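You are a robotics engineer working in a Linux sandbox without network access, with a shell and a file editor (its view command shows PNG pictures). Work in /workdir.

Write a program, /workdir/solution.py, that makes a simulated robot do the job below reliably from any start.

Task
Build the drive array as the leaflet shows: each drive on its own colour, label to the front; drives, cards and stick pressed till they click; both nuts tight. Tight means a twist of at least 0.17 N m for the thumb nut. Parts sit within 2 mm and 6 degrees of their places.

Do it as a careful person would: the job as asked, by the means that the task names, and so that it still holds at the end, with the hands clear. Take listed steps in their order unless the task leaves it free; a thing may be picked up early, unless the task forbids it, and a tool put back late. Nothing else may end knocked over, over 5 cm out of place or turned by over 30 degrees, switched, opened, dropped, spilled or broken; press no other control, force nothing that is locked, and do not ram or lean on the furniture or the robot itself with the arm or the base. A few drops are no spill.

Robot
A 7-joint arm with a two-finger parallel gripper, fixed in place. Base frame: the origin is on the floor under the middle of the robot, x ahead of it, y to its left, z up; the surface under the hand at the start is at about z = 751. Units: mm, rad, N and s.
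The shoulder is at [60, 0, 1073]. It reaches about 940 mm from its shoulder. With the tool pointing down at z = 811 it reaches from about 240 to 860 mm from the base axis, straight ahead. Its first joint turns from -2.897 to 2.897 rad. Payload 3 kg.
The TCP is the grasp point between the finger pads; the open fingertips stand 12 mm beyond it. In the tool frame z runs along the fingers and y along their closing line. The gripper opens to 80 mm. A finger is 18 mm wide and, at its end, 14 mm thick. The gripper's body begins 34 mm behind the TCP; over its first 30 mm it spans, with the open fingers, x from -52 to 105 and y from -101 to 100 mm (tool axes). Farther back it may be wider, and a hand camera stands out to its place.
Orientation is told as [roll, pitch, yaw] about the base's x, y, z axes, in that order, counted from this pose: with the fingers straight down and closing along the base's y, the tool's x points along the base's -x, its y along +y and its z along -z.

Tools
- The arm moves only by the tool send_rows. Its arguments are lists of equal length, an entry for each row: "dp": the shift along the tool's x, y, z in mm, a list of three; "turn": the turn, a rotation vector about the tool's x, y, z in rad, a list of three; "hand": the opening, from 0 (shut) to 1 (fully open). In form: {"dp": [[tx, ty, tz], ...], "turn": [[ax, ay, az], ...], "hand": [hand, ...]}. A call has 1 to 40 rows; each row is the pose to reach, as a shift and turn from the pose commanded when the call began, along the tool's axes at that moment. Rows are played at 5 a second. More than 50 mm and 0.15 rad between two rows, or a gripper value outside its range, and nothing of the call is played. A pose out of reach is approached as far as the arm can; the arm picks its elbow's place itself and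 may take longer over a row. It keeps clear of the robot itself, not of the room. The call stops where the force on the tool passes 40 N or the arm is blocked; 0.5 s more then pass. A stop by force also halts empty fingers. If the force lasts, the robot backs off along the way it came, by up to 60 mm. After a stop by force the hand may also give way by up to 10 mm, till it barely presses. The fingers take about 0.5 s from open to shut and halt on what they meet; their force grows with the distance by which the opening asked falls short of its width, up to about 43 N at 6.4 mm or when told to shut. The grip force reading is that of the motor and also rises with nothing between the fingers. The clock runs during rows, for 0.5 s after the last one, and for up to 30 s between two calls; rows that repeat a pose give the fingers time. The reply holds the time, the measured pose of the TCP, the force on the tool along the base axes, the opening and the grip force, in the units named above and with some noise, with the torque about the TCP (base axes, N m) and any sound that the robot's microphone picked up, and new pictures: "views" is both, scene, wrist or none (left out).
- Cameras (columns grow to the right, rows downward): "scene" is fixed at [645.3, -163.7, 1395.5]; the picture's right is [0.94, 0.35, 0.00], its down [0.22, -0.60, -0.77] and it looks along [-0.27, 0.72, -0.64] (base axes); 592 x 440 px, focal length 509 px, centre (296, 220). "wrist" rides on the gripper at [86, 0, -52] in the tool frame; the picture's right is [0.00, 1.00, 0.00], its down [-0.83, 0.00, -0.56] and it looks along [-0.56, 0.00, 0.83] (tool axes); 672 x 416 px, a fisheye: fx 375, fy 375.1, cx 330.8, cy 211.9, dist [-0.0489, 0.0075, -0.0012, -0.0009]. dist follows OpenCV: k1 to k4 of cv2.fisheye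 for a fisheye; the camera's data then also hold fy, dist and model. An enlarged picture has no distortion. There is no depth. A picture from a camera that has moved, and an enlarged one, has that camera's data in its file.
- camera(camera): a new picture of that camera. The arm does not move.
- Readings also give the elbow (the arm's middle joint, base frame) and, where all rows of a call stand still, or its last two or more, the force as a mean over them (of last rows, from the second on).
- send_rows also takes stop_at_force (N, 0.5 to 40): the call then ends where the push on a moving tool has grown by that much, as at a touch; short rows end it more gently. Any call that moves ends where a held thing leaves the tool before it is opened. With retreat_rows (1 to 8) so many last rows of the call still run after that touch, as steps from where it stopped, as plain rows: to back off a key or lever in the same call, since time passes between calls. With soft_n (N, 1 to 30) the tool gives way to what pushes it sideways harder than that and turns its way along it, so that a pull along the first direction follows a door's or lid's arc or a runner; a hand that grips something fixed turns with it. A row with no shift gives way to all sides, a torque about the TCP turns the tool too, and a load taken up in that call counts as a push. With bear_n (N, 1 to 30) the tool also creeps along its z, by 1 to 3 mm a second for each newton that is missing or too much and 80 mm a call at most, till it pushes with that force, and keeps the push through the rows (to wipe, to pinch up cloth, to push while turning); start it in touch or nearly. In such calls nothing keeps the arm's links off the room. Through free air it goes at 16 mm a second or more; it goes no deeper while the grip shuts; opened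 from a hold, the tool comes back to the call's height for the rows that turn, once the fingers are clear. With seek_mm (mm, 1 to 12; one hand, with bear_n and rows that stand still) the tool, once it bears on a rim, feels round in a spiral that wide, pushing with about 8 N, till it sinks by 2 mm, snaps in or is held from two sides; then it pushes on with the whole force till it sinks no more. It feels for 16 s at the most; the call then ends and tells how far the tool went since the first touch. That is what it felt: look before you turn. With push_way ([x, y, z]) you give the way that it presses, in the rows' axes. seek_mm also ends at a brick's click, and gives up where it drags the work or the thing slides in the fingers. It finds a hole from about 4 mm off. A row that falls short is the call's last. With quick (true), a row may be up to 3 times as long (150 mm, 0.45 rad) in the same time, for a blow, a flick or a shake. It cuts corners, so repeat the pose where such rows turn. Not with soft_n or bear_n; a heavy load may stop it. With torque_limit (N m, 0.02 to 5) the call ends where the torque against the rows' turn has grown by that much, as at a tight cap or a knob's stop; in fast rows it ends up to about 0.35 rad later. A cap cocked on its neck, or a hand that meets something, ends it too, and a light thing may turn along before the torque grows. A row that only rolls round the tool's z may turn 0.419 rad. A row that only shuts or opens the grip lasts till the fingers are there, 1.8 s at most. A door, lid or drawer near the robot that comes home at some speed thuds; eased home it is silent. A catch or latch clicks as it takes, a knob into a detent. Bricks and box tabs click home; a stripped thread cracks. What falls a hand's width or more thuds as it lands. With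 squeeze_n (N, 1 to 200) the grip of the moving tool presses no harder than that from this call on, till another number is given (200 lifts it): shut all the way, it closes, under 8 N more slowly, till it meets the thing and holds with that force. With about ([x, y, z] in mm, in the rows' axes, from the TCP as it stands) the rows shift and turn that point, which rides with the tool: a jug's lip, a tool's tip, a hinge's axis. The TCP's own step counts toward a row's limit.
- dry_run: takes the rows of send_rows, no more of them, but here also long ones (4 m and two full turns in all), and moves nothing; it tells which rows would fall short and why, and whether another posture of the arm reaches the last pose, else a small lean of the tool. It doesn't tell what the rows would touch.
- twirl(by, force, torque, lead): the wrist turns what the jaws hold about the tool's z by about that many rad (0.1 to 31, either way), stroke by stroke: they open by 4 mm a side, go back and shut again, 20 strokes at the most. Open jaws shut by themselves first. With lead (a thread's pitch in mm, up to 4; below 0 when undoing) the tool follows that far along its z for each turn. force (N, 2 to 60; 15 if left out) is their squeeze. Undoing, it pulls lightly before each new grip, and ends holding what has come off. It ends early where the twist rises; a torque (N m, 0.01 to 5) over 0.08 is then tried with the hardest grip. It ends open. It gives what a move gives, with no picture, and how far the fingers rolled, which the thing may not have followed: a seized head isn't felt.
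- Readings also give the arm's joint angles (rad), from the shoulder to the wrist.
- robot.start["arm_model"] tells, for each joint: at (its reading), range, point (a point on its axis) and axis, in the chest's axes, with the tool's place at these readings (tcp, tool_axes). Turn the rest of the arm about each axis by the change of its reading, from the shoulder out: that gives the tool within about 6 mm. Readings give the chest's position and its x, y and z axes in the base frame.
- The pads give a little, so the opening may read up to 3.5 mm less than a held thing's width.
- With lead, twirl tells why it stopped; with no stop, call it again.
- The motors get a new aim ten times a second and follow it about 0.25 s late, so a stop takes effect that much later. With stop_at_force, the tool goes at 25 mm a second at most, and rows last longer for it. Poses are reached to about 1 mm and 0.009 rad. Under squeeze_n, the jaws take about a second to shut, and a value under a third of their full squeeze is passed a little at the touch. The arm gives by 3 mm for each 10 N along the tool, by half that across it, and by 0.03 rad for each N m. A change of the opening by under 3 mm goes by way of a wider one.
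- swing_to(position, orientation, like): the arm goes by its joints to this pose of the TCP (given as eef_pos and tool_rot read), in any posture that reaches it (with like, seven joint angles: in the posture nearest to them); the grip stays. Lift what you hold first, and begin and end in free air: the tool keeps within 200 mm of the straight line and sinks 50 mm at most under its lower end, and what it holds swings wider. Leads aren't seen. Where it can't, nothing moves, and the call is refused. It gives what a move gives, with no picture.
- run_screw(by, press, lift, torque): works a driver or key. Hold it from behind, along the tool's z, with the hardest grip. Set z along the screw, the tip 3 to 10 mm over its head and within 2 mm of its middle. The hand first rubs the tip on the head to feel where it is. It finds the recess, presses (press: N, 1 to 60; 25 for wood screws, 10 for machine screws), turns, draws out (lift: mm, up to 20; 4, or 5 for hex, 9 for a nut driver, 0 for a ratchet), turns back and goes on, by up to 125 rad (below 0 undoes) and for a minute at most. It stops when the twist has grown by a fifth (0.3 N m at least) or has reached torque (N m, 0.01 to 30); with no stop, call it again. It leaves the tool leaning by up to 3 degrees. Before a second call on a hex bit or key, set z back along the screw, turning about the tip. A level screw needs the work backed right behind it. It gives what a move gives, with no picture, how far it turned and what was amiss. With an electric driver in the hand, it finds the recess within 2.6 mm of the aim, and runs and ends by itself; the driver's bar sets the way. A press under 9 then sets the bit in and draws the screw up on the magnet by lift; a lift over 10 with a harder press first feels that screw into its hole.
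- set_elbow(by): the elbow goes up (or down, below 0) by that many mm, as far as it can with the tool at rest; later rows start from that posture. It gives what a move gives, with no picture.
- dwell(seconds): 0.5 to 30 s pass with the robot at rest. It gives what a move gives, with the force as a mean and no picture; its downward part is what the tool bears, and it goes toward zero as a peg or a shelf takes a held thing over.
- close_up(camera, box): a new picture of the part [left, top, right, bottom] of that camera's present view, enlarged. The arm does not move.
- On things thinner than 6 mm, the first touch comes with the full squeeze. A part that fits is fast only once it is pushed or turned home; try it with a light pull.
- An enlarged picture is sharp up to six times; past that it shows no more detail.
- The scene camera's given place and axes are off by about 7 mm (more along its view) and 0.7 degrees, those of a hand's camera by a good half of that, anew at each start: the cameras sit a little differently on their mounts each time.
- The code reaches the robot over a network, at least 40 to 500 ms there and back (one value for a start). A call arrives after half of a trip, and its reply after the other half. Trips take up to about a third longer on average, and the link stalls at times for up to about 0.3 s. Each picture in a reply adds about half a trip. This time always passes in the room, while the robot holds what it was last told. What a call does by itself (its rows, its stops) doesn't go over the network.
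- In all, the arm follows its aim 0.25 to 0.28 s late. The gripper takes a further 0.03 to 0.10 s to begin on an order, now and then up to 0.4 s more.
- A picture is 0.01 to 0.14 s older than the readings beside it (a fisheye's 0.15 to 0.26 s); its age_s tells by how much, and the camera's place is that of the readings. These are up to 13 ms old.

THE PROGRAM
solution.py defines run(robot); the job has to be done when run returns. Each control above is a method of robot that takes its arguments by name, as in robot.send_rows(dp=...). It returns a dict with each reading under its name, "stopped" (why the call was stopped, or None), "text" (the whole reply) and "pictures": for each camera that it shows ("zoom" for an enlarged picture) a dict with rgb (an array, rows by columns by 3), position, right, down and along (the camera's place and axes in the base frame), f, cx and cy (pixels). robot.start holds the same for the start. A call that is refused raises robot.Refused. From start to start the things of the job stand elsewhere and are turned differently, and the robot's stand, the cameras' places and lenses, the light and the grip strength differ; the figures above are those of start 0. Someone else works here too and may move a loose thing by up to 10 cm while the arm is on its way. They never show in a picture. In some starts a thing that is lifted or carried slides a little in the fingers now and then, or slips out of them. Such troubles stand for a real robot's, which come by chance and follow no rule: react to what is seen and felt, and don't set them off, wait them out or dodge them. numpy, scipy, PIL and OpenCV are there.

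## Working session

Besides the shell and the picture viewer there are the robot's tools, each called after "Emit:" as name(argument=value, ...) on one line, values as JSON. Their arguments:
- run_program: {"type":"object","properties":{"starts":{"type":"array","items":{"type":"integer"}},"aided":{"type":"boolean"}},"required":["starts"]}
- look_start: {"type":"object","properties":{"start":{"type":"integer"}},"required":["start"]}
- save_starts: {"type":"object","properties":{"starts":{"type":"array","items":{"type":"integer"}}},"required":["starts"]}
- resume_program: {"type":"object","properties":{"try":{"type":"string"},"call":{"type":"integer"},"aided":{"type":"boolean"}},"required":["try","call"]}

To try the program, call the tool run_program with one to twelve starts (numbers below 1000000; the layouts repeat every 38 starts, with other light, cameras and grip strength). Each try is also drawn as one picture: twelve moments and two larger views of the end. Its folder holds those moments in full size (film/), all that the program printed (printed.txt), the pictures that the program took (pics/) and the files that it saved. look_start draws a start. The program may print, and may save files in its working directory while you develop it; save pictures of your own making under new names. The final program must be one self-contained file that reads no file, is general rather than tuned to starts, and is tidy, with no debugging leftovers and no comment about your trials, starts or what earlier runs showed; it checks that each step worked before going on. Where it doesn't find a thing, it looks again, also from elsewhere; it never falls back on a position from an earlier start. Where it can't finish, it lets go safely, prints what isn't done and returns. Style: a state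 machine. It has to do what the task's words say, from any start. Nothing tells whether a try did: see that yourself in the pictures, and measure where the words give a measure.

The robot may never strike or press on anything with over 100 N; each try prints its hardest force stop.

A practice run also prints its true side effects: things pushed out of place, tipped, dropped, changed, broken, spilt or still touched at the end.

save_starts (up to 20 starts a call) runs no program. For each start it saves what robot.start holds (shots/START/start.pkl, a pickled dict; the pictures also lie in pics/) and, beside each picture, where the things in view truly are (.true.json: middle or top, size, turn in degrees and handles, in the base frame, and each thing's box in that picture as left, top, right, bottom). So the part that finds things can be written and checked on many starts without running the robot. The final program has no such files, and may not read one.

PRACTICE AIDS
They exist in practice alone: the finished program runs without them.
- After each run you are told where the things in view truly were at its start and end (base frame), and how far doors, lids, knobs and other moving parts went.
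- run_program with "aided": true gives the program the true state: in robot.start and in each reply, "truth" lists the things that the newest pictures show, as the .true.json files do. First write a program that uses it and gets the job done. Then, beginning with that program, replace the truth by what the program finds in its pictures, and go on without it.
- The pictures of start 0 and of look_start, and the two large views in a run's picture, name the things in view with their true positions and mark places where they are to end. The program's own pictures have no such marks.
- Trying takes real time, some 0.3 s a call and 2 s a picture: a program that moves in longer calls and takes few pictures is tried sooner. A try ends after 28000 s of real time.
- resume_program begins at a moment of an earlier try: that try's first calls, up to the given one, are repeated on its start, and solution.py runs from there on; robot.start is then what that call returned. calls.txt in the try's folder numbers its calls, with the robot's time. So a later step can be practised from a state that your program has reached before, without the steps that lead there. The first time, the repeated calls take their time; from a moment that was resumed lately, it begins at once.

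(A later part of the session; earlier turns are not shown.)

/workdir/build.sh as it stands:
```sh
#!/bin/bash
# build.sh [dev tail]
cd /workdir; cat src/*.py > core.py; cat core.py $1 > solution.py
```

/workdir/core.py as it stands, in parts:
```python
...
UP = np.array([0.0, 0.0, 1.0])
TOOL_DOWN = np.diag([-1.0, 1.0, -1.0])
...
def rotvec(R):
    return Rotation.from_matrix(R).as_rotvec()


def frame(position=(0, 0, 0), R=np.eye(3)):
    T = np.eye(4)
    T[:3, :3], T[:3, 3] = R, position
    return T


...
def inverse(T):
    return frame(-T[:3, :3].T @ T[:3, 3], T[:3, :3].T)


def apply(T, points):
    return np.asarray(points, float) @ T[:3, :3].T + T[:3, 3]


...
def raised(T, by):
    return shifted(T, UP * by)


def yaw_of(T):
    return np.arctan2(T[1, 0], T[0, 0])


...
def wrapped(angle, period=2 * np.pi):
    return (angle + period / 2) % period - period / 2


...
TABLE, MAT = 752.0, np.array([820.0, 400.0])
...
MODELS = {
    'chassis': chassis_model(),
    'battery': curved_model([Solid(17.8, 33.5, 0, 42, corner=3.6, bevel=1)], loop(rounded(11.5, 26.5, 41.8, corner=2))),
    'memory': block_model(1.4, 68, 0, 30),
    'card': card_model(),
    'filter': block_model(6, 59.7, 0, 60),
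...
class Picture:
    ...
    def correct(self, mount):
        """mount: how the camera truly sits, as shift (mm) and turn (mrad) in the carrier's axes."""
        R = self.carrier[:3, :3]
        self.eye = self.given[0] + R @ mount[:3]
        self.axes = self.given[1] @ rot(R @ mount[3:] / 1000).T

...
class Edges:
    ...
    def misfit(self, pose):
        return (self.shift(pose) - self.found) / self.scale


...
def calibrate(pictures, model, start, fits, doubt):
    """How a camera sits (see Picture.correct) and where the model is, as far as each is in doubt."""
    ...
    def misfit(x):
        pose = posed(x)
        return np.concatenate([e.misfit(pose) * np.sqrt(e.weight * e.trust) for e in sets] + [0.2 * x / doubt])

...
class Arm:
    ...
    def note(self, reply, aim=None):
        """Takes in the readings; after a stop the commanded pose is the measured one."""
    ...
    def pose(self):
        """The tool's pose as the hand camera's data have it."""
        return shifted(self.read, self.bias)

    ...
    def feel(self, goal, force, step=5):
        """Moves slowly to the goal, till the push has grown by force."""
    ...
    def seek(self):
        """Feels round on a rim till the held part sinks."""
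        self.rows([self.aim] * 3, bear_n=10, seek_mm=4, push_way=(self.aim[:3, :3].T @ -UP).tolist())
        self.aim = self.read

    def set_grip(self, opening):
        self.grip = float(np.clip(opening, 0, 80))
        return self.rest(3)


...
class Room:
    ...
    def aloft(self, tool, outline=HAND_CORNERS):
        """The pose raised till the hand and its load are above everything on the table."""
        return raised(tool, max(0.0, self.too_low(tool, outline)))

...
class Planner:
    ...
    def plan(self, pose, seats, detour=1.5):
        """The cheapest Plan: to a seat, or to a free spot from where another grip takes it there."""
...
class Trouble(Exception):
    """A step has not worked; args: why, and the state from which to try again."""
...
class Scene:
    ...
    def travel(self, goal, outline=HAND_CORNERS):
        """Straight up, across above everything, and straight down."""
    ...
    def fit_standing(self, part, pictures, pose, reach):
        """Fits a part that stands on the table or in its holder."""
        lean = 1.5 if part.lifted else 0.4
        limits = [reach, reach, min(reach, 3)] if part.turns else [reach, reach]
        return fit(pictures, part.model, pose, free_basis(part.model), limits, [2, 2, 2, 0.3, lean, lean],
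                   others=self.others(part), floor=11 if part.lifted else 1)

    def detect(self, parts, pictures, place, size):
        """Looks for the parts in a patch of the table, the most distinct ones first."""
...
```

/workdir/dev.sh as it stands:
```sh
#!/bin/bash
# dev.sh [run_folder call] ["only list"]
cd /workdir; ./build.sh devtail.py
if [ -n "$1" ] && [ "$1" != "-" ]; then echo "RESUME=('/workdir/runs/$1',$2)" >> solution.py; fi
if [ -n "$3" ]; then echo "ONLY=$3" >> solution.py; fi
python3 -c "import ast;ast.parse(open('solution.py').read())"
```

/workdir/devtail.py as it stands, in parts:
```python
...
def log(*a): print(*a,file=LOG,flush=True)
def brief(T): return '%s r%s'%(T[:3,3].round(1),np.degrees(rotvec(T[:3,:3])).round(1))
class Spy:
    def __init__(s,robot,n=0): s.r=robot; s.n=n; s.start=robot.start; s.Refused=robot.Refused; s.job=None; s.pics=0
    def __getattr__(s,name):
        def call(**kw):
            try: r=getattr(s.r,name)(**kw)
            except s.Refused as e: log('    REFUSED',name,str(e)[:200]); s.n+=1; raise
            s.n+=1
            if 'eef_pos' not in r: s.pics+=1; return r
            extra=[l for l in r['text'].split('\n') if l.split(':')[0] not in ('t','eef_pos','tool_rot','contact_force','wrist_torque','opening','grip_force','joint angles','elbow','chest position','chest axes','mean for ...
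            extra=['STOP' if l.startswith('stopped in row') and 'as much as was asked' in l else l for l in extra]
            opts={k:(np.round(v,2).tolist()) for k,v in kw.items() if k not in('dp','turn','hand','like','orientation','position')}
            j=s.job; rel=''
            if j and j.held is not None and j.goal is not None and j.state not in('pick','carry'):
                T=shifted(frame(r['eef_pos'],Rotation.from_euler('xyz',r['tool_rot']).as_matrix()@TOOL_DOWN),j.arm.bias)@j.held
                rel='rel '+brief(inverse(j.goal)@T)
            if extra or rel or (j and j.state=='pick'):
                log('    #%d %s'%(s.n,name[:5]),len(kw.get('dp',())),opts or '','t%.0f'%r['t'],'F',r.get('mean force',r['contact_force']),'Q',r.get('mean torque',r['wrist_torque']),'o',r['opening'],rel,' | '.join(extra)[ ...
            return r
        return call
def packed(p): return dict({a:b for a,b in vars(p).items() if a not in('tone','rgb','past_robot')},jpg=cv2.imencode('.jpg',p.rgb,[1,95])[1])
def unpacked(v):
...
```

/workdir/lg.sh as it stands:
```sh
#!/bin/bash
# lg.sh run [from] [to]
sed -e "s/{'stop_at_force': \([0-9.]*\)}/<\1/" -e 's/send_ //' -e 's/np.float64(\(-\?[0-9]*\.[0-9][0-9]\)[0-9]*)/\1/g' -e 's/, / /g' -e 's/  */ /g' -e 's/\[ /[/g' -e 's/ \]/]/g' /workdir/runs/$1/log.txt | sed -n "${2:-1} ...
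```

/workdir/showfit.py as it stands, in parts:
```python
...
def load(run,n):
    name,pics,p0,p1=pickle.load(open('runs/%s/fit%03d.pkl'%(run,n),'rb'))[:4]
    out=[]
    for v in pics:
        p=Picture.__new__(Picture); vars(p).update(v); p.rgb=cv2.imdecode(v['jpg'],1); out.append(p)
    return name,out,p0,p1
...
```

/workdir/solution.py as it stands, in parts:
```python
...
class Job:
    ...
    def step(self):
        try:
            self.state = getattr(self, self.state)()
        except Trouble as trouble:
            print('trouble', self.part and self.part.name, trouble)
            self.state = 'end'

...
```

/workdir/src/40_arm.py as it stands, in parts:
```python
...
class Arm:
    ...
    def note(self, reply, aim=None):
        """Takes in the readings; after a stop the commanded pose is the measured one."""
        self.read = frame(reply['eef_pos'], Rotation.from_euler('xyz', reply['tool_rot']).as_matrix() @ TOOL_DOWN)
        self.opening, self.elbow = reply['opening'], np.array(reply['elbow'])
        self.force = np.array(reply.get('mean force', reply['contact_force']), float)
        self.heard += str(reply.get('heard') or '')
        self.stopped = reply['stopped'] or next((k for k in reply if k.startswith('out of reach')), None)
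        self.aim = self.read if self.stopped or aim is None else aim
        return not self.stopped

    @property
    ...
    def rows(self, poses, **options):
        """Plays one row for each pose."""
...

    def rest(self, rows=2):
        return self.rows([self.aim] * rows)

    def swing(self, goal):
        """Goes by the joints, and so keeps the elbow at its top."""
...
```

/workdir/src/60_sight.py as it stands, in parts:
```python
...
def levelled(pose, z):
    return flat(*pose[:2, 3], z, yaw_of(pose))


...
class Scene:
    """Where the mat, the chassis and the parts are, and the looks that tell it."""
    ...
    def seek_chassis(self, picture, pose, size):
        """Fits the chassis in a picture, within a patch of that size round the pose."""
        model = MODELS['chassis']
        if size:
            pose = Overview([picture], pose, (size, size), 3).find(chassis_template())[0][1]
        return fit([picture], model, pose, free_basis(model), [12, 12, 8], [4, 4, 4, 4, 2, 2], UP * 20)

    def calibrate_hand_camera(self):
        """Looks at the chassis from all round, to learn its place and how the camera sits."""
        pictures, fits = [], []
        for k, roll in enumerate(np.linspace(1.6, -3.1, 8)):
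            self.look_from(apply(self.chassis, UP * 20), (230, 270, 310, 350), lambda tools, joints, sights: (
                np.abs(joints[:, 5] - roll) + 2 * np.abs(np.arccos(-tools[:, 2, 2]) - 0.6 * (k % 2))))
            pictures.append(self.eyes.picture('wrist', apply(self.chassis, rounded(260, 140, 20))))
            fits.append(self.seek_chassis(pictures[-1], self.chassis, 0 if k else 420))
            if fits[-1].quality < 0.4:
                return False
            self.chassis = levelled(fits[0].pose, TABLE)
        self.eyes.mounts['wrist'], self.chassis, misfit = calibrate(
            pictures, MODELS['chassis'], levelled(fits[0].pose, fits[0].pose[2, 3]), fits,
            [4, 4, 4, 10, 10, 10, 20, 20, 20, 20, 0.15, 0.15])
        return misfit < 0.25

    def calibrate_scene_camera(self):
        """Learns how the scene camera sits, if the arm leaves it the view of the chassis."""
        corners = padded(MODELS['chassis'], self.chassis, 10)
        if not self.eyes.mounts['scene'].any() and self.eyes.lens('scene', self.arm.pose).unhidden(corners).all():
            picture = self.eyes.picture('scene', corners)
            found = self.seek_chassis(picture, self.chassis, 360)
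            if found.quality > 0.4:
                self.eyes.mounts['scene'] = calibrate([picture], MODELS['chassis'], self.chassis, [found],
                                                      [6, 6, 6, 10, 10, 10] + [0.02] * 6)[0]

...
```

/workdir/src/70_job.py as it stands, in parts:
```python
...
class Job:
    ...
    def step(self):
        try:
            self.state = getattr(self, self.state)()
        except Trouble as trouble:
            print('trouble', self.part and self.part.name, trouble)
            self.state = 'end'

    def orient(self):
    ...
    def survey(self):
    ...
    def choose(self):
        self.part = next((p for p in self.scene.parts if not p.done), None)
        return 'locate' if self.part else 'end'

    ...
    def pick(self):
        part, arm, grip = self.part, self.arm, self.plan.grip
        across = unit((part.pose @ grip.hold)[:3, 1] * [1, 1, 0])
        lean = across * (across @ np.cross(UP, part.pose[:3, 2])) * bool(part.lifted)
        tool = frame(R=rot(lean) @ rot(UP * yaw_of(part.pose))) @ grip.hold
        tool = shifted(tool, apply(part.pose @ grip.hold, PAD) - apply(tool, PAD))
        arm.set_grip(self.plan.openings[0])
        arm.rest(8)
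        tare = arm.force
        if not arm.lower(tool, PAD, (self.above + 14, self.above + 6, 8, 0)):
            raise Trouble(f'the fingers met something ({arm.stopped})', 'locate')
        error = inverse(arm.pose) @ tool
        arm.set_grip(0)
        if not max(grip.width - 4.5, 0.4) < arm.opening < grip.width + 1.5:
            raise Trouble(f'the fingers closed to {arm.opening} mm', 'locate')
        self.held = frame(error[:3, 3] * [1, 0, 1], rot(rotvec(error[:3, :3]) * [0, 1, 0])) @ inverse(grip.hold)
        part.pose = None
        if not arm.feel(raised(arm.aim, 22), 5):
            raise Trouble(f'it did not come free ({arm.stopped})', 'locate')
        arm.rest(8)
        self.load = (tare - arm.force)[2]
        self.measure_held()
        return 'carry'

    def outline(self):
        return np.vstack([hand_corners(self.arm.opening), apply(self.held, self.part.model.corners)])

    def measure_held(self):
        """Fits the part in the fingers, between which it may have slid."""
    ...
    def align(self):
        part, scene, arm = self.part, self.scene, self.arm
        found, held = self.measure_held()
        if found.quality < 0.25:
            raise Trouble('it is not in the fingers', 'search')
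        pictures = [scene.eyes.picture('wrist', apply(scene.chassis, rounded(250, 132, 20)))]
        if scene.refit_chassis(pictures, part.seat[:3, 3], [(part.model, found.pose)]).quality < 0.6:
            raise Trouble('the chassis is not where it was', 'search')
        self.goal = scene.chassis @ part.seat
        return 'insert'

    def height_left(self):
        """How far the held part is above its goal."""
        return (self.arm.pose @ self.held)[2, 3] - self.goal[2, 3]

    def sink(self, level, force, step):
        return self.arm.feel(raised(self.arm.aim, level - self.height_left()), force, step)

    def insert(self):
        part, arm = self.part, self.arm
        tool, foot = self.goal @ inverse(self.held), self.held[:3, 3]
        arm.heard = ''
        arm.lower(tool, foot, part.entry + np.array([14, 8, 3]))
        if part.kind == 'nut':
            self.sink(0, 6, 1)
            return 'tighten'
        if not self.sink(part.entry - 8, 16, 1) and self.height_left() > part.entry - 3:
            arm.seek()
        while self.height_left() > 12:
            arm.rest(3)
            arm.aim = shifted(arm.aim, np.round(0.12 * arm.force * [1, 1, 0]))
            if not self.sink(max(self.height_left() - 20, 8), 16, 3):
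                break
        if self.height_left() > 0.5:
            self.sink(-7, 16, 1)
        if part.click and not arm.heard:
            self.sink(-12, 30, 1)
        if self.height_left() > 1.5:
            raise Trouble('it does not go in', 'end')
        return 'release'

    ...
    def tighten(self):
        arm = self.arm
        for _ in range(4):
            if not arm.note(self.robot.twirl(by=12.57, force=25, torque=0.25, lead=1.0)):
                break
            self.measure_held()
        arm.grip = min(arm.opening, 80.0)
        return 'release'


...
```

```bash
cd /workdir; python3 - <<'EOF'
s=open('src/70_job.py').read()
s=s.replace("""            print('trouble', self.part and self.part.name, trouble)
            self.state = 'end'
""","""            log('TROUBLE', self.part and self.part.name, trouble)
            print('trouble', self.part and self.part.name, trouble.args[0][:60])
            self.state = trouble.args[1]
            if self.part is None:
                self.state = 'end'
                return
            self.part.troubles = getattr(self.part, 'troubles', 0) + 1
            if self.state in ('end', 'recover') or self.part.troubles > 1:
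                self.state = 'skip'

    def skip(self):
        arm = self.arm
        self.part.skipped = True
        if self.held is not None and arm.opening > 0.3 and self.plan is not None:
            self.scene.travel(raised(self.origin, 30), self.outline())
            arm.feel(raised(self.origin, -2), 5)
            self.part.pose = self.plan.start
        self.held = None
        arm.set_grip(self.plan.openings[0] if self.plan and np.isfinite(self.plan.cost) else 80)
        arm.feel(self.scene.room.aloft(arm.aim), 8, 15)
        arm.grip = 80.0
        return 'choose'

    def search(self):
        scene = self.scene
        self.held = None
        self.arm.feel(self.scene.room.aloft(self.arm.aim), 8, 15)
        self.arm.set_grip(80)
        scene.survey()
        self.part.pose = None
        for part in scene.parts:
            if not part.done and part.pose is not None and scene.fit_standing(part, scene.pictures, part.pose, 2).quality < 0.4:
                part.pose = None
        missing = [p for p in scene.parts if p.pose is None]
        scene.detect(missing, scene.pictures, scene.room.mat, MAT + 120)
        log('SEARCH', [(p.name, p.pose is not None and brief(p.pose)) for p in missing])
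        return 'locate'
""")
s=s.replace("if not p.done), None)","if not p.done and not hasattr(p, 'skipped')), None)")
s=s.replace("""        self.load = (tare - arm.force)[2]
        self.measure_held()
""","""        self.load = (tare - arm.force)[2]
""")
s=s.replace("        part.pose = None\n        if not arm.feel(raised(arm.aim, 22), 5):","        part.pose, self.origin = None, arm.aim\n        if not arm.feel(raised(arm.aim, 22), 5):")
s=s.replace("""            self.sink(0, 6, 1)
            return 'tighten'
""","""            self.sink(0, 6, 1)
            if self.height_left() > 8.5:
                arm.seek()
            if self.height_left() > 8.5:
                raise Trouble('it does not go onto the post', 'end')
            return 'tighten'
""")
s=s.replace("""        for _ in range(4):
            if not arm.note(self.robot.twirl(by=12.57, force=25, torque=0.25, lead=1.0)):
                break
            self.measure_held()
""","""        arm.note(self.robot.twirl(by=2, force=25, torque=0.25, lead=1.0))
""")
s=s.replace("""        if found.quality < 0.25:
            raise""","""        if found.quality < 0.25 or arm.opening < 0.3:
            raise""")
open('src/70_job.py','w').write(s)
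s=open('devtail.py').read()
s=s.replace("""            s.n+=1
            if 'eef_pos' not in r""","""            s.n+=1
            if 'truth' in r and s.job: watch(s,r)
            if 'eef_pos' not in r""")
s=s.replace("def packed(p)","""SEEN=[]; KEY={'card':'controller'}
def watch(s,r):
    j=s.job; things=r['truth']; things=things.get('things',things) if isinstance(things,dict) else things
    tool=frame(r['eef_pos'],Rotation.from_euler('xyz',r['tool_rot']).as_matrix()@TOOL_DOWN) if 'eef_pos' in r else j.arm.read
    for t in things:
        c=np.array(t['centre']); rel=apply(inverse(tool),c)
        if j.held is not None and KEY.get(j.part.kind,j.part.kind) in t['name'] and np.linalg.norm(rel-apply(j.held,j.part.model.middle))<25:
            d=apply(inverse(tool@j.held),c)-j.part.model.middle; v=np.r_[d,t.get('tilt',0),np.degrees(wrapped(np.radians(t['yaw'])-yaw_of(tool@j.held),np.pi))]
            if getattr(s,'inhand',None) is None or s.inhand[0] is not j.held or np.abs(v-s.inhand[1]).max()>1.9: log('    HELD #%d'%s.n,j.state,t['name'],v.round(1)); s.inhand=(j.held,v)
            SEEN.append((t['name'],c,t['yaw'],t.get('tilt',0))); del SEEN[:-400]
        elif not any(n==t['name'] and np.linalg.norm(c-p)<2.5 and abs(wrapped(y-t['yaw'],360))<4 and abs(k-t.get('tilt',0))<4 for n,p,y,k in SEEN+FIRST):
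            if any(n==t['name'] for n,*_ in FIRST) and s.n>32: log('    TRUTH #%d'%s.n,j.state,t['name'],c,t['yaw'],t.get('tilt'))
            FIRST.append((t['name'],c,t['yaw'],t.get('tilt',0)))
FIRST=[]
def packed(p)""")
open('devtail.py','w').write(s)
EOF
./dev.sh
```

```text
(no output)
```

Emit:
run_program(starts=[5,16,19,21], aided=true)

```text
start 5: the program ran to its end; ended at 103 s after 44 calls; force stops 0; side effects: arr battery is still touched; picture: runs/025_start5/film.png
truly, at the start (base frame, mm): array chassis middle [542.0, -6.0, 826.0], turned 4.0 degrees; guide comb middle [507.0, 390.0, 782.0], turned -62.0 degrees; long sleeve middle [622.0, 232.0, 780.0], turned -97.0 degrees; guide comb middle [618.0, 373.0, 782.0], turned 154.0 degrees; long sleeve middle [403.0, 106.0, 780.0], turned -97.0 degrees; top plate middle [360.0, 245.0, 762.0], turned 67.0 degrees; black fan middle [363.0, 61.0, 782.0], turned -81.0 degrees; white dust filter middle [591.0, -264.0, 788.0], turned -94.0 degrees; purple cache battery middle [304.0, -24.0, 773.0], turned -148.0 degrees; red array drive middle [529.0, 236.0, 813.0], turned -94.0 degrees; yellow array drive middle [469.0, 240.0, 813.0], turned -94.0 degrees; green array drive middle [559.0, 234.0, 813.0], turned -94.0 degrees; blue array drive middle [499.0, 238.0, 813.0], turned -94.0 degrees; thumb nut middle [345.0, 141.0, 762.0], turned 180.0 degrees; thumb nut middle [426.0, -165.0, 762.0], turned -2.0 degrees; red controller card middle [572.0, -171.0, 790.0], turned -94.0 degrees
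truly, at the end (base frame, mm): array chassis middle [542.0, -6.0, 826.0], turned 4.0 degrees; guide comb middle [507.0, 390.0, 782.0], turned -62.0 degrees; long sleeve middle [622.0, 232.0, 780.0], turned -97.0 degrees; guide comb middle [618.0, 373.0, 782.0], turned 154.0 degrees; long sleeve middle [403.0, 106.0, 780.0], turned -97.0 degrees; top plate middle [360.0, 245.0, 762.0], turned 67.0 degrees; black fan middle [363.0, 61.0, 782.0], turned -81.0 degrees; white dust filter middle [591.0, -264.0, 788.0], turned -94.0 degrees; purple cache battery middle [303.0, -23.0, 794.0], turned -148.0 degrees; red array drive middle [529.0, 236.0, 813.0], turned -94.0 degrees; yellow array drive middle [469.0, 240.0, 813.0], turned -94.0 degrees; green array drive middle [559.0, 234.0, 813.0], turned -94.0 degrees; blue array drive middle [499.0, 238.0, 813.0], turned -94.0 degrees; thumb nut middle [345.0, 141.0, 762.0], turned 180.0 degrees; red controller card middle [572.0, -171.0, 790.0], turned -94.0 degrees; teal memory module middle [594.0, -220.0, 773.0], turned -94.0 degrees
CRASH uth' in r and s.job: watch(s,r)
                               ~~~~~^^^^^
  File "solution.py", line 1680, in watch
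    if getattr(s,'inhand',None) is None or s.inhand[0] is not j.held or np.abs(v-s.inhand[1]).max()>1.9: log('    HELD #%d'%s.n,j.state,t['name'],v.round(1)); s.inhand=(j.held,v)
                                           ~~~~~~~~^^^
TypeError: 'function' object is not subscriptable

done 0 real 124s

start 16: the program ran to its end; ended at 107 s after 44 calls; force stops 0; side effects: arr battery is still touched; picture: runs/025_start16/film.png
truly, at the start (base frame, mm): array chassis middle [344.0, 503.0, 826.0], turned 25.0 degrees; guide comb middle [144.0, 747.0, 782.0], turned 45.0 degrees; long sleeve middle [273.0, 782.0, 780.0], turned -122.0 degrees; guide comb middle [-79.0, 646.0, 782.0], turned -172.0 degrees; long sleeve middle [72.0, 794.0, 780.0], turned -45.0 degrees; top plate middle [53.0, 698.0, 762.0], turned 44.0 degrees; black fan middle [349.0, 219.0, 782.0], turned -110.0 degrees; white dust filter middle [546.0, 322.0, 788.0], turned -56.0 degrees; purple cache battery middle [392.0, 268.0, 773.0], turned -89.0 degrees; red array drive middle [251.0, 682.0, 813.0], turned -51.0 degrees; yellow array drive middle [204.0, 644.0, 813.0], turned -51.0 degrees; green array drive middle [274.0, 701.0, 813.0], turned -51.0 degrees; blue array drive middle [228.0, 663.0, 813.0], turned -51.0 degrees; thumb nut middle [171.0, 395.0, 762.0], turned -148.0 degrees; thumb nut middle [434.0, 202.0, 762.0], turned 137.0 degrees; red controller card middle [474.0, 383.0, 790.0], turned -56.0 degrees
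truly, at the end (base frame, mm): array chassis middle [344.0, 503.0, 826.0], turned 25.0 degrees; guide comb middle [144.0, 747.0, 782.0], turned 45.0 degrees; long sleeve middle [273.0, 782.0, 780.0], turned -122.0 degrees; guide comb middle [-79.0, 646.0, 782.0], turned -172.0 degrees; long sleeve middle [72.0, 794.0, 780.0], turned -45.0 degrees; top plate middle [53.0, 698.0, 762.0], turned 44.0 degrees; black fan middle [349.0, 219.0, 782.0], turned -110.0 degrees; white dust filter middle [546.0, 322.0, 788.0], turned -56.0 degrees; purple cache battery middle [393.0, 268.0, 795.0], turned -89.0 degrees; red array drive middle [251.0, 682.0, 813.0], turned -51.0 degrees; yellow array drive middle [204.0, 644.0, 813.0], turned -51.0 degrees; green array drive middle [274.0, 701.0, 813.0], turned -51.0 degrees; blue array drive middle [228.0, 663.0, 813.0], turned -51.0 degrees; thumb nut middle [171.0, 395.0, 762.0], turned -148.0 degrees; thumb nut middle [434.0, 202.0, 762.0], turned 137.0 degrees; red controller card middle [474.0, 383.0, 790.0], turned -56.0 degrees
CRASH uth' in r and s.job: watch(s,r)
                               ~~~~~^^^^^
  File "solution.py", line 1680, in watch
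    if getattr(s,'inhand',None) is None or s.inhand[0] is not j.held or np.abs(v-s.inhand[1]).max()>1.9: log('    HELD #%d'%s.n,j.state,t['name'],v.round(1)); s.inhand=(j.held,v)
                                           ~~~~~~~~^^^
TypeError: 'function' object is not subscriptable

done 0 real 123s

start 19: the program ran to its end; ended at 24 s after 16 calls; force stops 0; side effects: none; picture: runs/025_start19/film.png
truly, at the start (base frame, mm): array chassis middle [496.0, 427.0, 826.0], turned -123.0 degrees; guide comb middle [113.0, 685.0, 782.0], turned -1.0 degrees; long sleeve middle [311.0, 769.0, 780.0], turned 10.0 degrees; guide comb middle [141.0, 591.0, 782.0], turned -51.0 degrees; long sleeve middle [224.0, 797.0, 780.0], turned -50.0 degrees; top plate middle [260.0, 485.0, 762.0], turned -137.0 degrees; black fan middle [529.0, 254.0, 782.0], turned -50.0 degrees; white dust filter middle [701.0, 312.0, 788.0], turned -38.0 degrees; purple cache battery middle [384.0, 287.0, 773.0], turned -139.0 degrees; red array drive middle [347.0, 648.0, 813.0], turned -26.0 degrees; yellow array drive middle [321.0, 594.0, 813.0], turned -26.0 degrees; green array drive middle [361.0, 674.0, 813.0], turned -26.0 degrees; blue array drive middle [334.0, 621.0, 813.0], turned -26.0 degrees; thumb nut middle [315.0, 337.0, 762.0], turned -155.0 degrees; thumb nut middle [377.0, 518.0, 762.0], turned -43.0 degrees; red controller card middle [613.0, 348.0, 790.0], turned -38.0 degrees
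truly, at the end (base frame, mm): array chassis middle [496.0, 427.0, 826.0], turned -123.0 degrees; guide comb middle [113.0, 685.0, 782.0], turned -1.0 degrees; guide comb middle [141.0, 591.0, 782.0], turned -51.0 degrees; long sleeve middle [224.0, 797.0, 780.0], turned -50.0 degrees; top plate middle [260.0, 485.0, 762.0], turned -137.0 degrees; black fan middle [529.0, 254.0, 782.0], turned -50.0 degrees; white dust filter middle [701.0, 312.0, 788.0], turned -38.0 degrees; purple cache battery middle [384.0, 287.0, 773.0], turned -139.0 degrees; red array drive middle [347.0, 648.0, 813.0], turned -26.0 degrees; yellow array drive middle [321.0, 594.0, 813.0], turned -26.0 degrees; green array drive middle [361.0, 674.0, 813.0], turned -26.0 degrees; blue array drive middle [334.0, 621.0, 813.0], turned -26.0 degrees; thumb nut middle [315.0, 337.0, 762.0], turned -155.0 degrees; thumb nut middle [377.0, 518.0, 762.0], turned -43.0 degrees; red controller card middle [613.0, 348.0, 790.0], turned -38.0 degrees; teal memory module middle [666.0, 339.0, 773.0], turned -38.0 degrees
trouble None the chassis was not found
done 0 real 23s

start 21: the program ran to its end; ended at 104 s after 44 calls; force stops 0; side effects: arr battery is still touched; picture: runs/025_start21/film.png
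truly, at the start (base frame, mm): array chassis middle [340.0, 420.0, 826.0], turned 147.0 degrees; guide comb middle [108.0, 735.0, 782.0], turned 129.0 degrees; long sleeve middle [43.0, 586.0, 780.0], turned 83.0 degrees; guide comb middle [-8.0, 619.0, 782.0], turned -22.0 degrees; long sleeve middle [131.0, 827.0, 780.0], turned 134.0 degrees; top plate middle [83.0, 406.0, 762.0], turned 60.0 degrees; black fan middle [469.0, 508.0, 782.0], turned 97.0 degrees; white dust filter middle [603.0, 285.0, 788.0], turned -37.0 degrees; purple cache battery middle [406.0, 110.0, 773.0], turned -149.0 degrees; red array drive middle [200.0, 633.0, 813.0], turned -32.0 degrees; yellow array drive middle [167.0, 582.0, 813.0], turned -32.0 degrees; green array drive middle [216.0, 658.0, 813.0], turned -32.0 degrees; blue array drive middle [183.0, 607.0, 813.0], turned -32.0 degrees; thumb nut middle [222.0, 303.0, 762.0], turned -3.0 degrees; thumb nut middle [472.0, 166.0, 762.0], turned 30.0 degrees; red controller card middle [515.0, 320.0, 790.0], turned -37.0 degrees
truly, at the end (base frame, mm): array chassis middle [340.0, 420.0, 826.0], turned 147.0 degrees; guide comb middle [108.0, 735.0, 782.0], turned 129.0 degrees; long sleeve middle [43.0, 586.0, 780.0], turned 83.0 degrees; guide comb middle [-8.0, 619.0, 782.0], turned -22.0 degrees; long sleeve middle [131.0, 827.0, 780.0], turned 134.0 degrees; top plate middle [83.0, 406.0, 762.0], turned 60.0 degrees; black fan middle [469.0, 508.0, 782.0], turned 97.0 degrees; white dust filter middle [603.0, 285.0, 788.0], turned -37.0 degrees; purple cache battery middle [406.0, 110.0, 795.0], turned -149.0 degrees; red array drive middle [200.0, 633.0, 813.0], turned -32.0 degrees; yellow array drive middle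 [167.0, 582.0, 813.0], turned -32.0 degrees; green array drive middle [216.0, 658.0, 813.0], turned -32.0 degrees; blue array drive middle [183.0, 607.0, 813.0], turned -32.0 degrees; thumb nut middle [222.0, 303.0, 762.0], turned -3.0 degrees; thumb nut middle [472.0, 166.0, 762.0], turned 30.0 degrees; red controller card middle [515.0, 320.0, 790.0], turned -37.0 degrees
CRASH uth' in r and s.job: watch(s,r)
                               ~~~~~^^^^^
  File "solution.py", line 1680, in watch
    if getattr(s,'inhand',None) is None or s.inhand[0] is not j.held or np.abs(v-s.inhand[1]).max()>1.9: log('    HELD #%d'%s.n,j.state,t['name'],v.round(1)); s.inhand=(j.held,v)
                                           ~~~~~~~~^^^
TypeError: 'function' object is not subscriptable

done 0 real 123s
```

```bash
cd /workdir; sed -i "s/s.job=None; s.pics=0/s.job=None; s.pics=0; s.inhand=None/" devtail.py; ./lg.sh 025_start19; python3 showfit.py 025_start19 0 1 4 5 6 7
```

```text
#0 pic0 orient (0s)
 fit 0 chassis 1 q0.79 [296] d [1.3 -0.6 2.1] r[1.4 -0.9 -0.8] sd [0.1 0.1 0.2 0.2 0.3 0.2]
 fit 1 chassis 1 q0.47 [294] d [-3.5 2.6 1.4] r[0. 0. 0.4] sd [0.1 0.1 0.2 0.4 0.2 0.5]
 fit 2 chassis 1 q0.78 [263] d [4.3 9.3 5.8] r[0.3 -0.5 0.2] sd [0.2 0.1 0.2 0.3 0.3 0.3]
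 fit 3 chassis 1 q0.54 [295] d [-7. -10. 1.7] r[-0.1 -0.5 0.7] sd [0.1 0.1 0.2 0.4 0.4 0.5]
 fit 4 chassis 1 q0.56 [280] d [-9.2 7.8 1.6] r[-0.4 -0.1 1.2] sd [0.3 0.2 0.3 0.4 0.4 0.4]
 fit 5 chassis 1 q0.51 [295] d [-9.1 4.4 0.3] r[-0.4 -0.3 -0.1] sd [0.1 0.1 0.2 0.3 0.2 0.4]
 fit 6 chassis 1 q0.57 [294] d [-11.4 9. 0.4] r[-0.5 -0.2 -0.8] sd [0.1 0.1 0.3 0.2 0.3 0.2]
 fit 7 chassis 1 q0.47 [294] d [-6.5 1.4 0.5] r[-0.4 0. 0.3] sd [0.1 0.1 0.2 0.2 0.3 0.3]
TROUBLE None ('the chassis was not found' 'orient')
```

View /workdir/tmp/v.png

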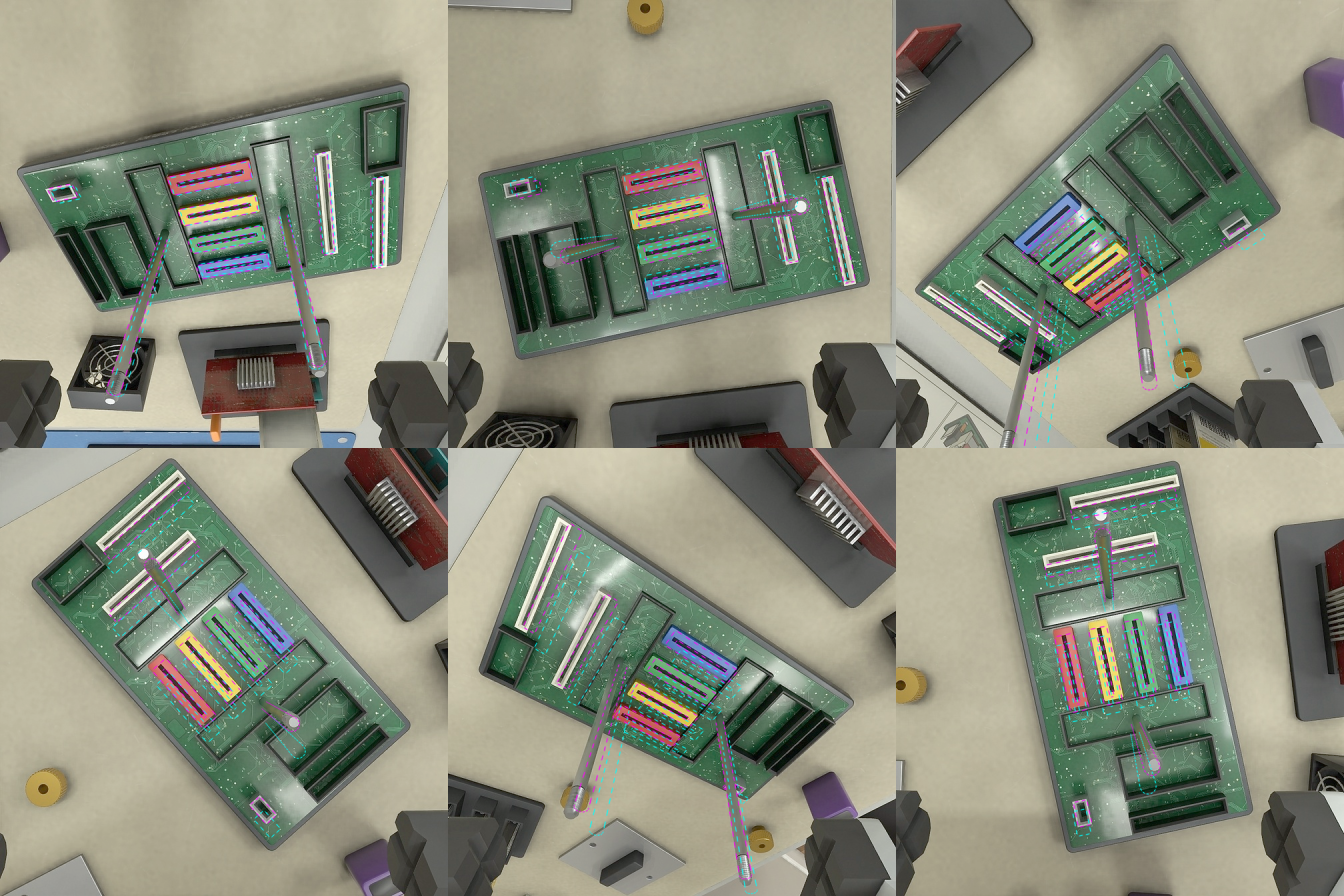

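```bash
cd /workdir; python3 - <<'EOF'
s=open('src/60_sight.py').read()
s=s.replace("[12, 12, 8], [4, 4, 4, 4, 2, 2], UP * 20)","[14, 14, 8, 10], [4, 4, 4, 4, 2, 2], UP * 20)")
old=s[s.index("            self.chassis = levelled(fits[0].pose, TABLE)"):s.index("    def calibrate_scene_camera")]
new='''            self.chassis = levelled(fits[-1].pose, TABLE)
        for _ in range(3):
            self.eyes.mounts['wrist'], self.chassis, misfit = calibrate(
                pictures, MODELS['chassis'], levelled(self.chassis, self.chassis[2, 3]), fits,
                [4, 4, 4, 10, 10, 10, 20, 20, 20, 20, 0.15, 0.15])
            if misfit < 0.16:
                break
            fits = [self.seek_chassis(picture, self.chassis, 0) for picture in pictures]
        return misfit < 0.25

'''
s=s.replace(old,new)
open('src/60_sight.py','w').write(s)
EOF
./dev.sh; cat > t16.py <<'EOF'
from showfit import *
np.set_printoptions(precision=2,suppress=True,linewidth=200)
import time
for run in sys.argv[1:]:
    pics=[];fits=[];C=None;t0=time.time()
    for k in range(8):
        _,p,p0,p1=load(run,k); p=p[0]; p.correct(np.zeros(6)); pics.append(p)
        f=Scene.seek_chassis(None,p,p0 if C is None else C,0); fits.append(f); C=levelled(f.pose,TABLE)
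    print(run,[round(f.quality,2) for f in fits])
    for it in range(2):
        m,C,mis=calibrate(pics,MODELS['chassis'],levelled(C,C[2,3]),fits,[4,4,4,10,10,10,20,20,20,20,.15,.15])
        fits=[Scene.seek_chassis(None,p,C,0) for p in pics]
        print('  ',m,C[:3,3],round(mis,3),np.array([f.quality for f in fits]),round(time.time()-t0))
EOF
python3 t16.py 025_start19 025_start5 025_start16 025_start21 024_start9
```

```text
025_start19 [np.float64(0.98), np.float64(0.99), np.float64(0.99), np.float64(0.99), np.float64(0.99), np.float64(0.99), np.float64(0.99), np.float64(0.97)]
   [-10.13   3.33   5.5    1.78   4.08 -21.15] [494.84 428.21 752.26] 0.127 [0.98 0.99 0.99 0.99 0.99 0.98 0.99 0.97] 6
   [-10.13   3.34   5.5    1.78   4.05 -21.04] [494.84 428.21 752.26] 0.127 [0.98 0.99 0.99 0.99 0.99 0.98 0.99 0.97] 9
025_start5 [np.float64(0.98), np.float64(0.99), np.float64(0.97), np.float64(0.98), np.float64(0.99), np.float64(0.98), np.float64(0.98), np.float64(0.99)]
   [-1.87 -2.48 -3.64 -7.89  1.84 -6.86] [541.91  -6.86 751.73] 0.168 [0.97 0.99 0.98 0.98 0.99 0.98 0.98 0.98] 5
   [-1.88 -2.49 -3.66 -7.9   1.89 -6.9 ] [541.91  -6.86 751.74] 0.168 [0.97 0.99 0.98 0.98 0.99 0.98 0.98 0.98] 8
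025_start16 [np.float64(0.98), np.float64(0.97), np.float64(0.98), np.float64(0.99), np.float64(0.98), np.float64(0.98), np.float64(0.97), np.float64(0.96)]
   [ 4.39  3.34 -1.53  2.38  0.6  -0.96] [344.38 502.42 751.95] 0.121 [0.98 0.97 0.98 0.99 0.98 0.98 0.97 0.96] 5
   [ 4.39  3.34 -1.53  2.38  0.59 -0.96] [344.38 502.42 751.95] 0.121 [0.98 0.97 0.98 0.99 0.98 0.98 0.97 0.96] 8
025_start21 [np.float64(0.89), np.float64(0.95), np.float64(0.93), np.float64(0.95), np.float64(0.96), np.float64(0.96), np.float64(0.87), np.float64(0.97)]
   [-5.2   0.8   5.38 -0.55 -5.38  4.11] [341.1  420.3  751.53] 0.244 [0.87 0.94 0.94 0.95 0.96 0.96 0.97 0.97] 5
   [-5.19  0.8   5.4  -0.65 -5.45  4.23] [341.1  420.3  751.52] 0.244 [0.87 0.94 0.94 0.95 0.96 0.95 0.98 0.97] 8
024_start9 [np.float64(0.97), np.float64(0.98), np.float64(0.98), np.float64(0.98), np.float64(0.98), np.float64(0.98), np.float64(0.98), np.float64(0.98)]
   [ 1.78 -1.55 -1.22 -7.17 11.87  9.84] [399.68 394.04 751.95] 0.181 [0.97 0.98 0.98 0.98 0.98 0.99 0.98 0.99] 7
   [ 1.78 -1.57 -1.21 -7.21 11.86  9.81] [399.68 394.04 751.94] 0.181 [0.97 0.98 0.98 0.98 0.98 0.99 0.98 0.99] 10
```

```bash
cd /workdir; cat > t17.py <<'EOF'
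from showfit import *
np.set_printoptions(precision=2,suppress=True,linewidth=200)
import json,glob
for run in sys.argv[1:]:
    pics=[];fits=[];C=None
    for k in range(8):
        _,p,p0,p1=load(run,k); p=p[0]; p.correct(np.zeros(6)); pics.append(p)
        f=Scene.seek_chassis(None,p,p0 if C is None else C,0); fits.append(f); C=levelled(f.pose,TABLE)
    m,C,mis=calibrate(pics,MODELS['chassis'],levelled(C,C[2,3]),fits,[4,4,4,10,10,10,20,20,20,20,.15,.15])
    print(run,mis)
    for p in pics:
        f=Scene.seek_chassis(None,p,C,0); D=f.pose@frame(UP*20); E=C@frame(UP*20)
        r=np.concatenate([e.misfit(f.pose)[e.trust>.5] for e in f.edges])
        print('   d(cam axes)',p.axes@(D-E)[:3,3],'base',(D-E)[:3,3],'rot',np.degrees(rotvec(D[:3,:3]@E[:3,:3].T)),'own misfit %.2f'%np.median(np.abs(r)),'dist %d'%np.linalg.norm(p.eye-C[:3,3]),'f %d'%p.f[0])
EOF
python3 t17.py 025_start21 024_start9 025_start16; ls runs/025_start21/pics | head -5; cat runs/025_start21/pics/*zoom*.json | head -c 900
```

```text
025_start21 0.24398542467971063
   d(cam axes) [ 0.23  0.07 -0.31] base [0.01 0.26 0.29] rot [0.13 0.01 0.04] own misfit 0.14 dist 280 f 717
   d(cam axes) [-0.13 -0.35 -0.6 ] base [-0.36  0.06  0.6 ] rot [-0.19  0.06 -0.04] own misfit 0.15 dist 323 f 736
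   d(cam axes) [-0.16 -0.2  -0.42] base [-0.17 -0.39  0.23] rot [ 0.23 -0.18 -0.01] own misfit 0.19 dist 280 f 548
   d(cam axes) [-0.6   0.04 -0.68] base [0.6  0.04 0.69] rot [ 0.14 -0.09 -0.05] own misfit 0.16 dist 283 f 547
   d(cam axes) [ 0.25 -0.07  0.57] base [-0.31  0.19 -0.51] rot [ 0.24  0.16 -0.06] own misfit 0.19 dist 357 f 774
   d(cam axes) [-0.01  0.31 -1.23] base [-0.27 -0.15  1.23] rot [0.11 0.25 0.07] own misfit 0.16 dist 323 f 646
   d(cam axes) [ 0.39 -0.04 -0.01] base [ 0.13 -0.37 -0.01] rot [-0.31  0.24  0.05] own misfit 0.24 dist 277 f 540
   d(cam axes) [-0.06 -0.13 -0.45] base [0.02 0.14 0.45] rot [ 0.03  0.27 -0.05] own misfit 0.14 dist 323 f 742
024_start9 0.18079176531784316
   d(cam axes) [ 0.72  0.08 -0.91] base [-0.01  0.84  0.81] rot [ 0.23 -0.14  0.01] own misfit 0.08 dist 359 f 954
   d(cam axes) [-0.24 -0.49 -0.18] base [-0.51  0.18  0.19] rot [-0.02  0.1   0.13] own misfit 0.10 dist 291 f 611
   d(cam axes) [-0.07  0.1  -0.02] base [ 0.1  -0.03  0.07] rot [ 0.14 -0.11 -0.03] own misfit 0.13 dist 287 f 532
   d(cam axes) [-0.21  0.31 -0.57] base [0.22 0.31 0.56] rot [ 0.07 -0.19 -0.02] own misfit 0.11 dist 292 f 559
   d(cam axes) [ 0.17 -0.12  0.15] base [-0.16 -0.06 -0.19] rot [-0.04  0.04  0.02] own misfit 0.10 dist 287 f 583
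   d(cam axes) [-0.43  0.27 -0.71] base [-0.37  0.35  0.71] rot [ 0.24  0.13 -0.04] own misfit 0.10 dist 372 f 749
   d(cam axes) [ 0.15  0.02 -0.22] base [ 0.1  -0.15  0.19] rot [-0.11 -0.    0.02] own misfit 0.12 dist 289 f 568
   d(cam axes) [ 0.07 -0.09 -0.08] base [0.12 0.01 0.08] rot [ 0.1   0.18 -0.02] own misfit 0.08 dist 332 f 720
025_start16 0.12098409435326699
   d(cam axes) [0.3  0.09 0.13] base [ 0.28  0.18 -0.06] rot [ 0.08 -0.21  0.13] own misfit 0.09 dist 294 f 526
   d(cam axes) [ 0.01  0.   -0.15] base [0.   0.   0.15] rot [ 0.08  0.01 -0.01] own misfit 0.09 dist 293 f 553
   d(cam axes) [-0.11 -0.04 -0.08] base [ 0.02 -0.14  0.04] rot [ 0.02  0.14 -0.03] own misfit 0.08 dist 291 f 596
   d(cam axes) [-0.05 -0.04 -0.17] base [ 0.05 -0.04  0.17] rot [-0.03  0.02 -0.02] own misfit 0.09 dist 294 f 547
   d(cam axes) [ 0.05  0.13 -0.09] base [-0.07  0.03  0.15] rot [0.01 0.02 0.03] own misfit 0.08 dist 293 f 536
   d(cam axes) [-0.18  0.14  0.19] base [-0.21  0.08 -0.19] rot [-0.01 -0.04 -0.04] own misfit 0.07 dist 334 f 720
   d(cam axes) [ 0.21 -0.17  0.2 ] base [ 0.08 -0.19 -0.26] rot [-0.08 -0.12  0.06] own misfit 0.09 dist 291 f 645
   d(cam axes) [-0.02  0.06  0.11] base [-0.04 -0.04 -0.11] rot [-0.04 -0.06 -0.03] own misfit 0.09 dist 294 f 550
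000_scene.json
000_scene.png
000_wrist.json
000_wrist.png
002_zoom.json
{"position": [209.0, 496.6, 995.2], "right": [0.5001, 0.866, -0.0029], "down": [0.7159, -0.4116, 0.564], "along": [0.4872, -0.2842, -0.8258], "f": 717.3, "cx": 319.7, "cy": 426.7, "age_s": 0.158}{"position": [336.6, 422.6, 1082.1], "right": [0.499, 0.8666, 0.0035], "down": [0.8666, -0.4989, -0.0031], "along": [-0.0009, 0.0046, -1.0], "f": 736.3, "cx": 339.3, "cy": 339.5, "age_s": 0.184}{"position": [229.0, 315.7, 995.4], "right": [-0.7101, 0.7041, 0.0001], "down": [0.5822, 0.5871, 0.5624], "along": [0.396, 0.3994, -0.8269], "f": 548.5, "cx": 362.1, "cy": 377.8, "age_s": 0.168}{"position": [336.0, 424.5, 1042.0], "right": [-1.0, 0.0024, -0.0003], "down": [0.0024, 1.0, -0.0034], "along": [0.0003, -0.0034, -1.0], "f": 547.0, "cx": 340.0, "cy": 335.6, "age_s": 0.164}{"position": [386.8, 232.8, 1061.3], "right": [-0.9657, -0.2594, -0.0012], "down": [-0.215, 0.7978, 0.5632], "along": [-0.1451,
```

```bash
cd /workdir; python3 - <<'EOF'
s=open('src/40_arm.py').read()
s=s.replace("""        self.aim = self.read if self.stopped or aim is None else aim
""","""        self.aim = self.read if self.stopped or aim is None else aim
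        self.settled = False
""")
s=s.replace("""    def rest(self, rows=2):
        return self.rows([self.aim] * rows)
""","""    def rest(self, rows=2):
        self.settled = self.rows([self.aim] * rows)
        return self.settled
""")
s=s.replace("""        arm = self.arm
        if points is None:
""","""        arm = self.arm
        if not arm.settled:
            arm.rest()
        if points is None:
""")
open('src/40_arm.py','w').write(s)
EOF
./dev.sh; cat >> solution.py <<'EOF'
def HOOK(job):
    job.step(); print(job.scene.eyes.mounts['wrist'].round(2), brief(job.scene.chassis))
EOF
```

```text
(no output)
```

Emit:
run_program(starts=[21,9], aided=true)

```text
start 21: the program ran to its end; ended at 35 s after 24 calls; force stops 0; side effects: none; picture: runs/026_start21/film.png
truly, at the start (base frame, mm): array chassis middle [340.0, 420.0, 826.0], turned 147.0 degrees; guide comb middle [108.0, 735.0, 782.0], turned 129.0 degrees; long sleeve middle [43.0, 586.0, 780.0], turned 83.0 degrees; guide comb middle [-8.0, 619.0, 782.0], turned -22.0 degrees; long sleeve middle [131.0, 827.0, 780.0], turned 134.0 degrees; top plate middle [83.0, 406.0, 762.0], turned 60.0 degrees; black fan middle [469.0, 508.0, 782.0], turned 97.0 degrees; white dust filter middle [603.0, 285.0, 788.0], turned -37.0 degrees; purple cache battery middle [406.0, 110.0, 773.0], turned -149.0 degrees; red array drive middle [200.0, 633.0, 813.0], turned -32.0 degrees; yellow array drive middle [167.0, 582.0, 813.0], turned -32.0 degrees; green array drive middle [216.0, 658.0, 813.0], turned -32.0 degrees; blue array drive middle [183.0, 607.0, 813.0], turned -32.0 degrees; thumb nut middle [222.0, 303.0, 762.0], turned -3.0 degrees; thumb nut middle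 [472.0, 166.0, 762.0], turned 30.0 degrees; red controller card middle [515.0, 320.0, 790.0], turned -37.0 degrees
truly, at the end (base frame, mm): array chassis middle [340.0, 420.0, 826.0], turned 147.0 degrees; guide comb middle [108.0, 735.0, 782.0], turned 129.0 degrees; long sleeve middle [43.0, 586.0, 780.0], turned 83.0 degrees; guide comb middle [-8.0, 619.0, 782.0], turned -22.0 degrees; long sleeve middle [131.0, 827.0, 780.0], turned 134.0 degrees; top plate middle [83.0, 406.0, 762.0], turned 60.0 degrees; black fan middle [469.0, 508.0, 782.0], turned 97.0 degrees; white dust filter middle [603.0, 285.0, 788.0], turned -37.0 degrees; purple cache battery middle [406.0, 110.0, 773.0], turned -149.0 degrees; red array drive middle [200.0, 633.0, 813.0], turned -32.0 degrees; yellow array drive middle [167.0, 582.0, 813.0], turned -32.0 degrees; green array drive middle [216.0, 658.0, 813.0], turned -32.0 degrees; blue array drive middle [183.0, 607.0, 813.0], turned -32.0 degrees; thumb nut middle [222.0, 303.0, 762.0], turned -3.0 degrees; thumb nut middle [472.0, 166.0, 762.0], turned 30.0 degrees; red controller card middle [515.0, 320.0, 790.0], turned -37.0 degrees
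[-5.79 -0.01  4.47 -0.82 -3.35 -0.98] [341.  420.2 752.4] r[  0.   -0.2 147.2]

start 9: the program ran to its end; ended at 30 s after 24 calls; force stops 0; side effects: none; picture: runs/026_start9/film.png
truly, at the start (base frame, mm): array chassis middle [400.0, 394.0, 826.0], turned 141.0 degrees; guide comb middle [-30.0, 569.0, 782.0], turned 91.0 degrees; long sleeve middle [84.0, 686.0, 780.0], turned 134.0 degrees; guide comb middle [221.0, 704.0, 782.0], turned 28.0 degrees; long sleeve middle [272.0, 636.0, 780.0], turned 127.0 degrees; top plate middle [84.0, 404.0, 762.0], turned 44.0 degrees; black fan middle [390.0, 199.0, 782.0], turned -101.0 degrees; white dust filter middle [614.0, 206.0, 788.0], turned -42.0 degrees; purple cache battery middle [296.0, 327.0, 773.0], turned -99.0 degrees; red array drive middle [181.0, 569.0, 813.0], turned -52.0 degrees; yellow array drive middle [134.0, 532.0, 813.0], turned -52.0 degrees; green array drive middle [204.0, 588.0, 813.0], turned -52.0 degrees; blue array drive middle [157.0, 550.0, 813.0], turned -52.0 degrees; thumb nut middle [85.0, 600.0, 762.0], turned -157.0 degrees; thumb nut middle [249.0, 263.0, 762.0], turned 25.0 degrees; red controller card middle [529.0, 249.0, 790.0], turned -42.0 degrees
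truly, at the end (base frame, mm): array chassis middle [400.0, 394.0, 826.0], turned 141.0 degrees; guide comb middle [-30.0, 569.0, 782.0], turned 91.0 degrees; long sleeve middle [84.0, 686.0, 780.0], turned 134.0 degrees; guide comb middle [221.0, 704.0, 782.0], turned 28.0 degrees; long sleeve middle [272.0, 636.0, 780.0], turned 127.0 degrees; top plate middle [84.0, 404.0, 762.0], turned 44.0 degrees; black fan middle [390.0, 199.0, 782.0], turned -101.0 degrees; white dust filter middle [614.0, 206.0, 788.0], turned -42.0 degrees; purple cache battery middle [296.0, 327.0, 773.0], turned -99.0 degrees; red array drive middle [181.0, 569.0, 813.0], turned -52.0 degrees; yellow array drive middle [134.0, 532.0, 813.0], turned -52.0 degrees; green array drive middle [204.0, 588.0, 813.0], turned -52.0 degrees; blue array drive middle [157.0, 550.0, 813.0], turned -52.0 degrees; thumb nut middle [85.0, 600.0, 762.0], turned -157.0 degrees; thumb nut middle [249.0, 263.0, 762.0], turned 25.0 degrees; red controller card middle [529.0, 249.0, 790.0], turned -42.0 degrees
[ 1.94 -2.57 -0.67 -6.41 11.11  2.56] [399.6 394.1 752. ] r[  0.2   0.  140.8]
```

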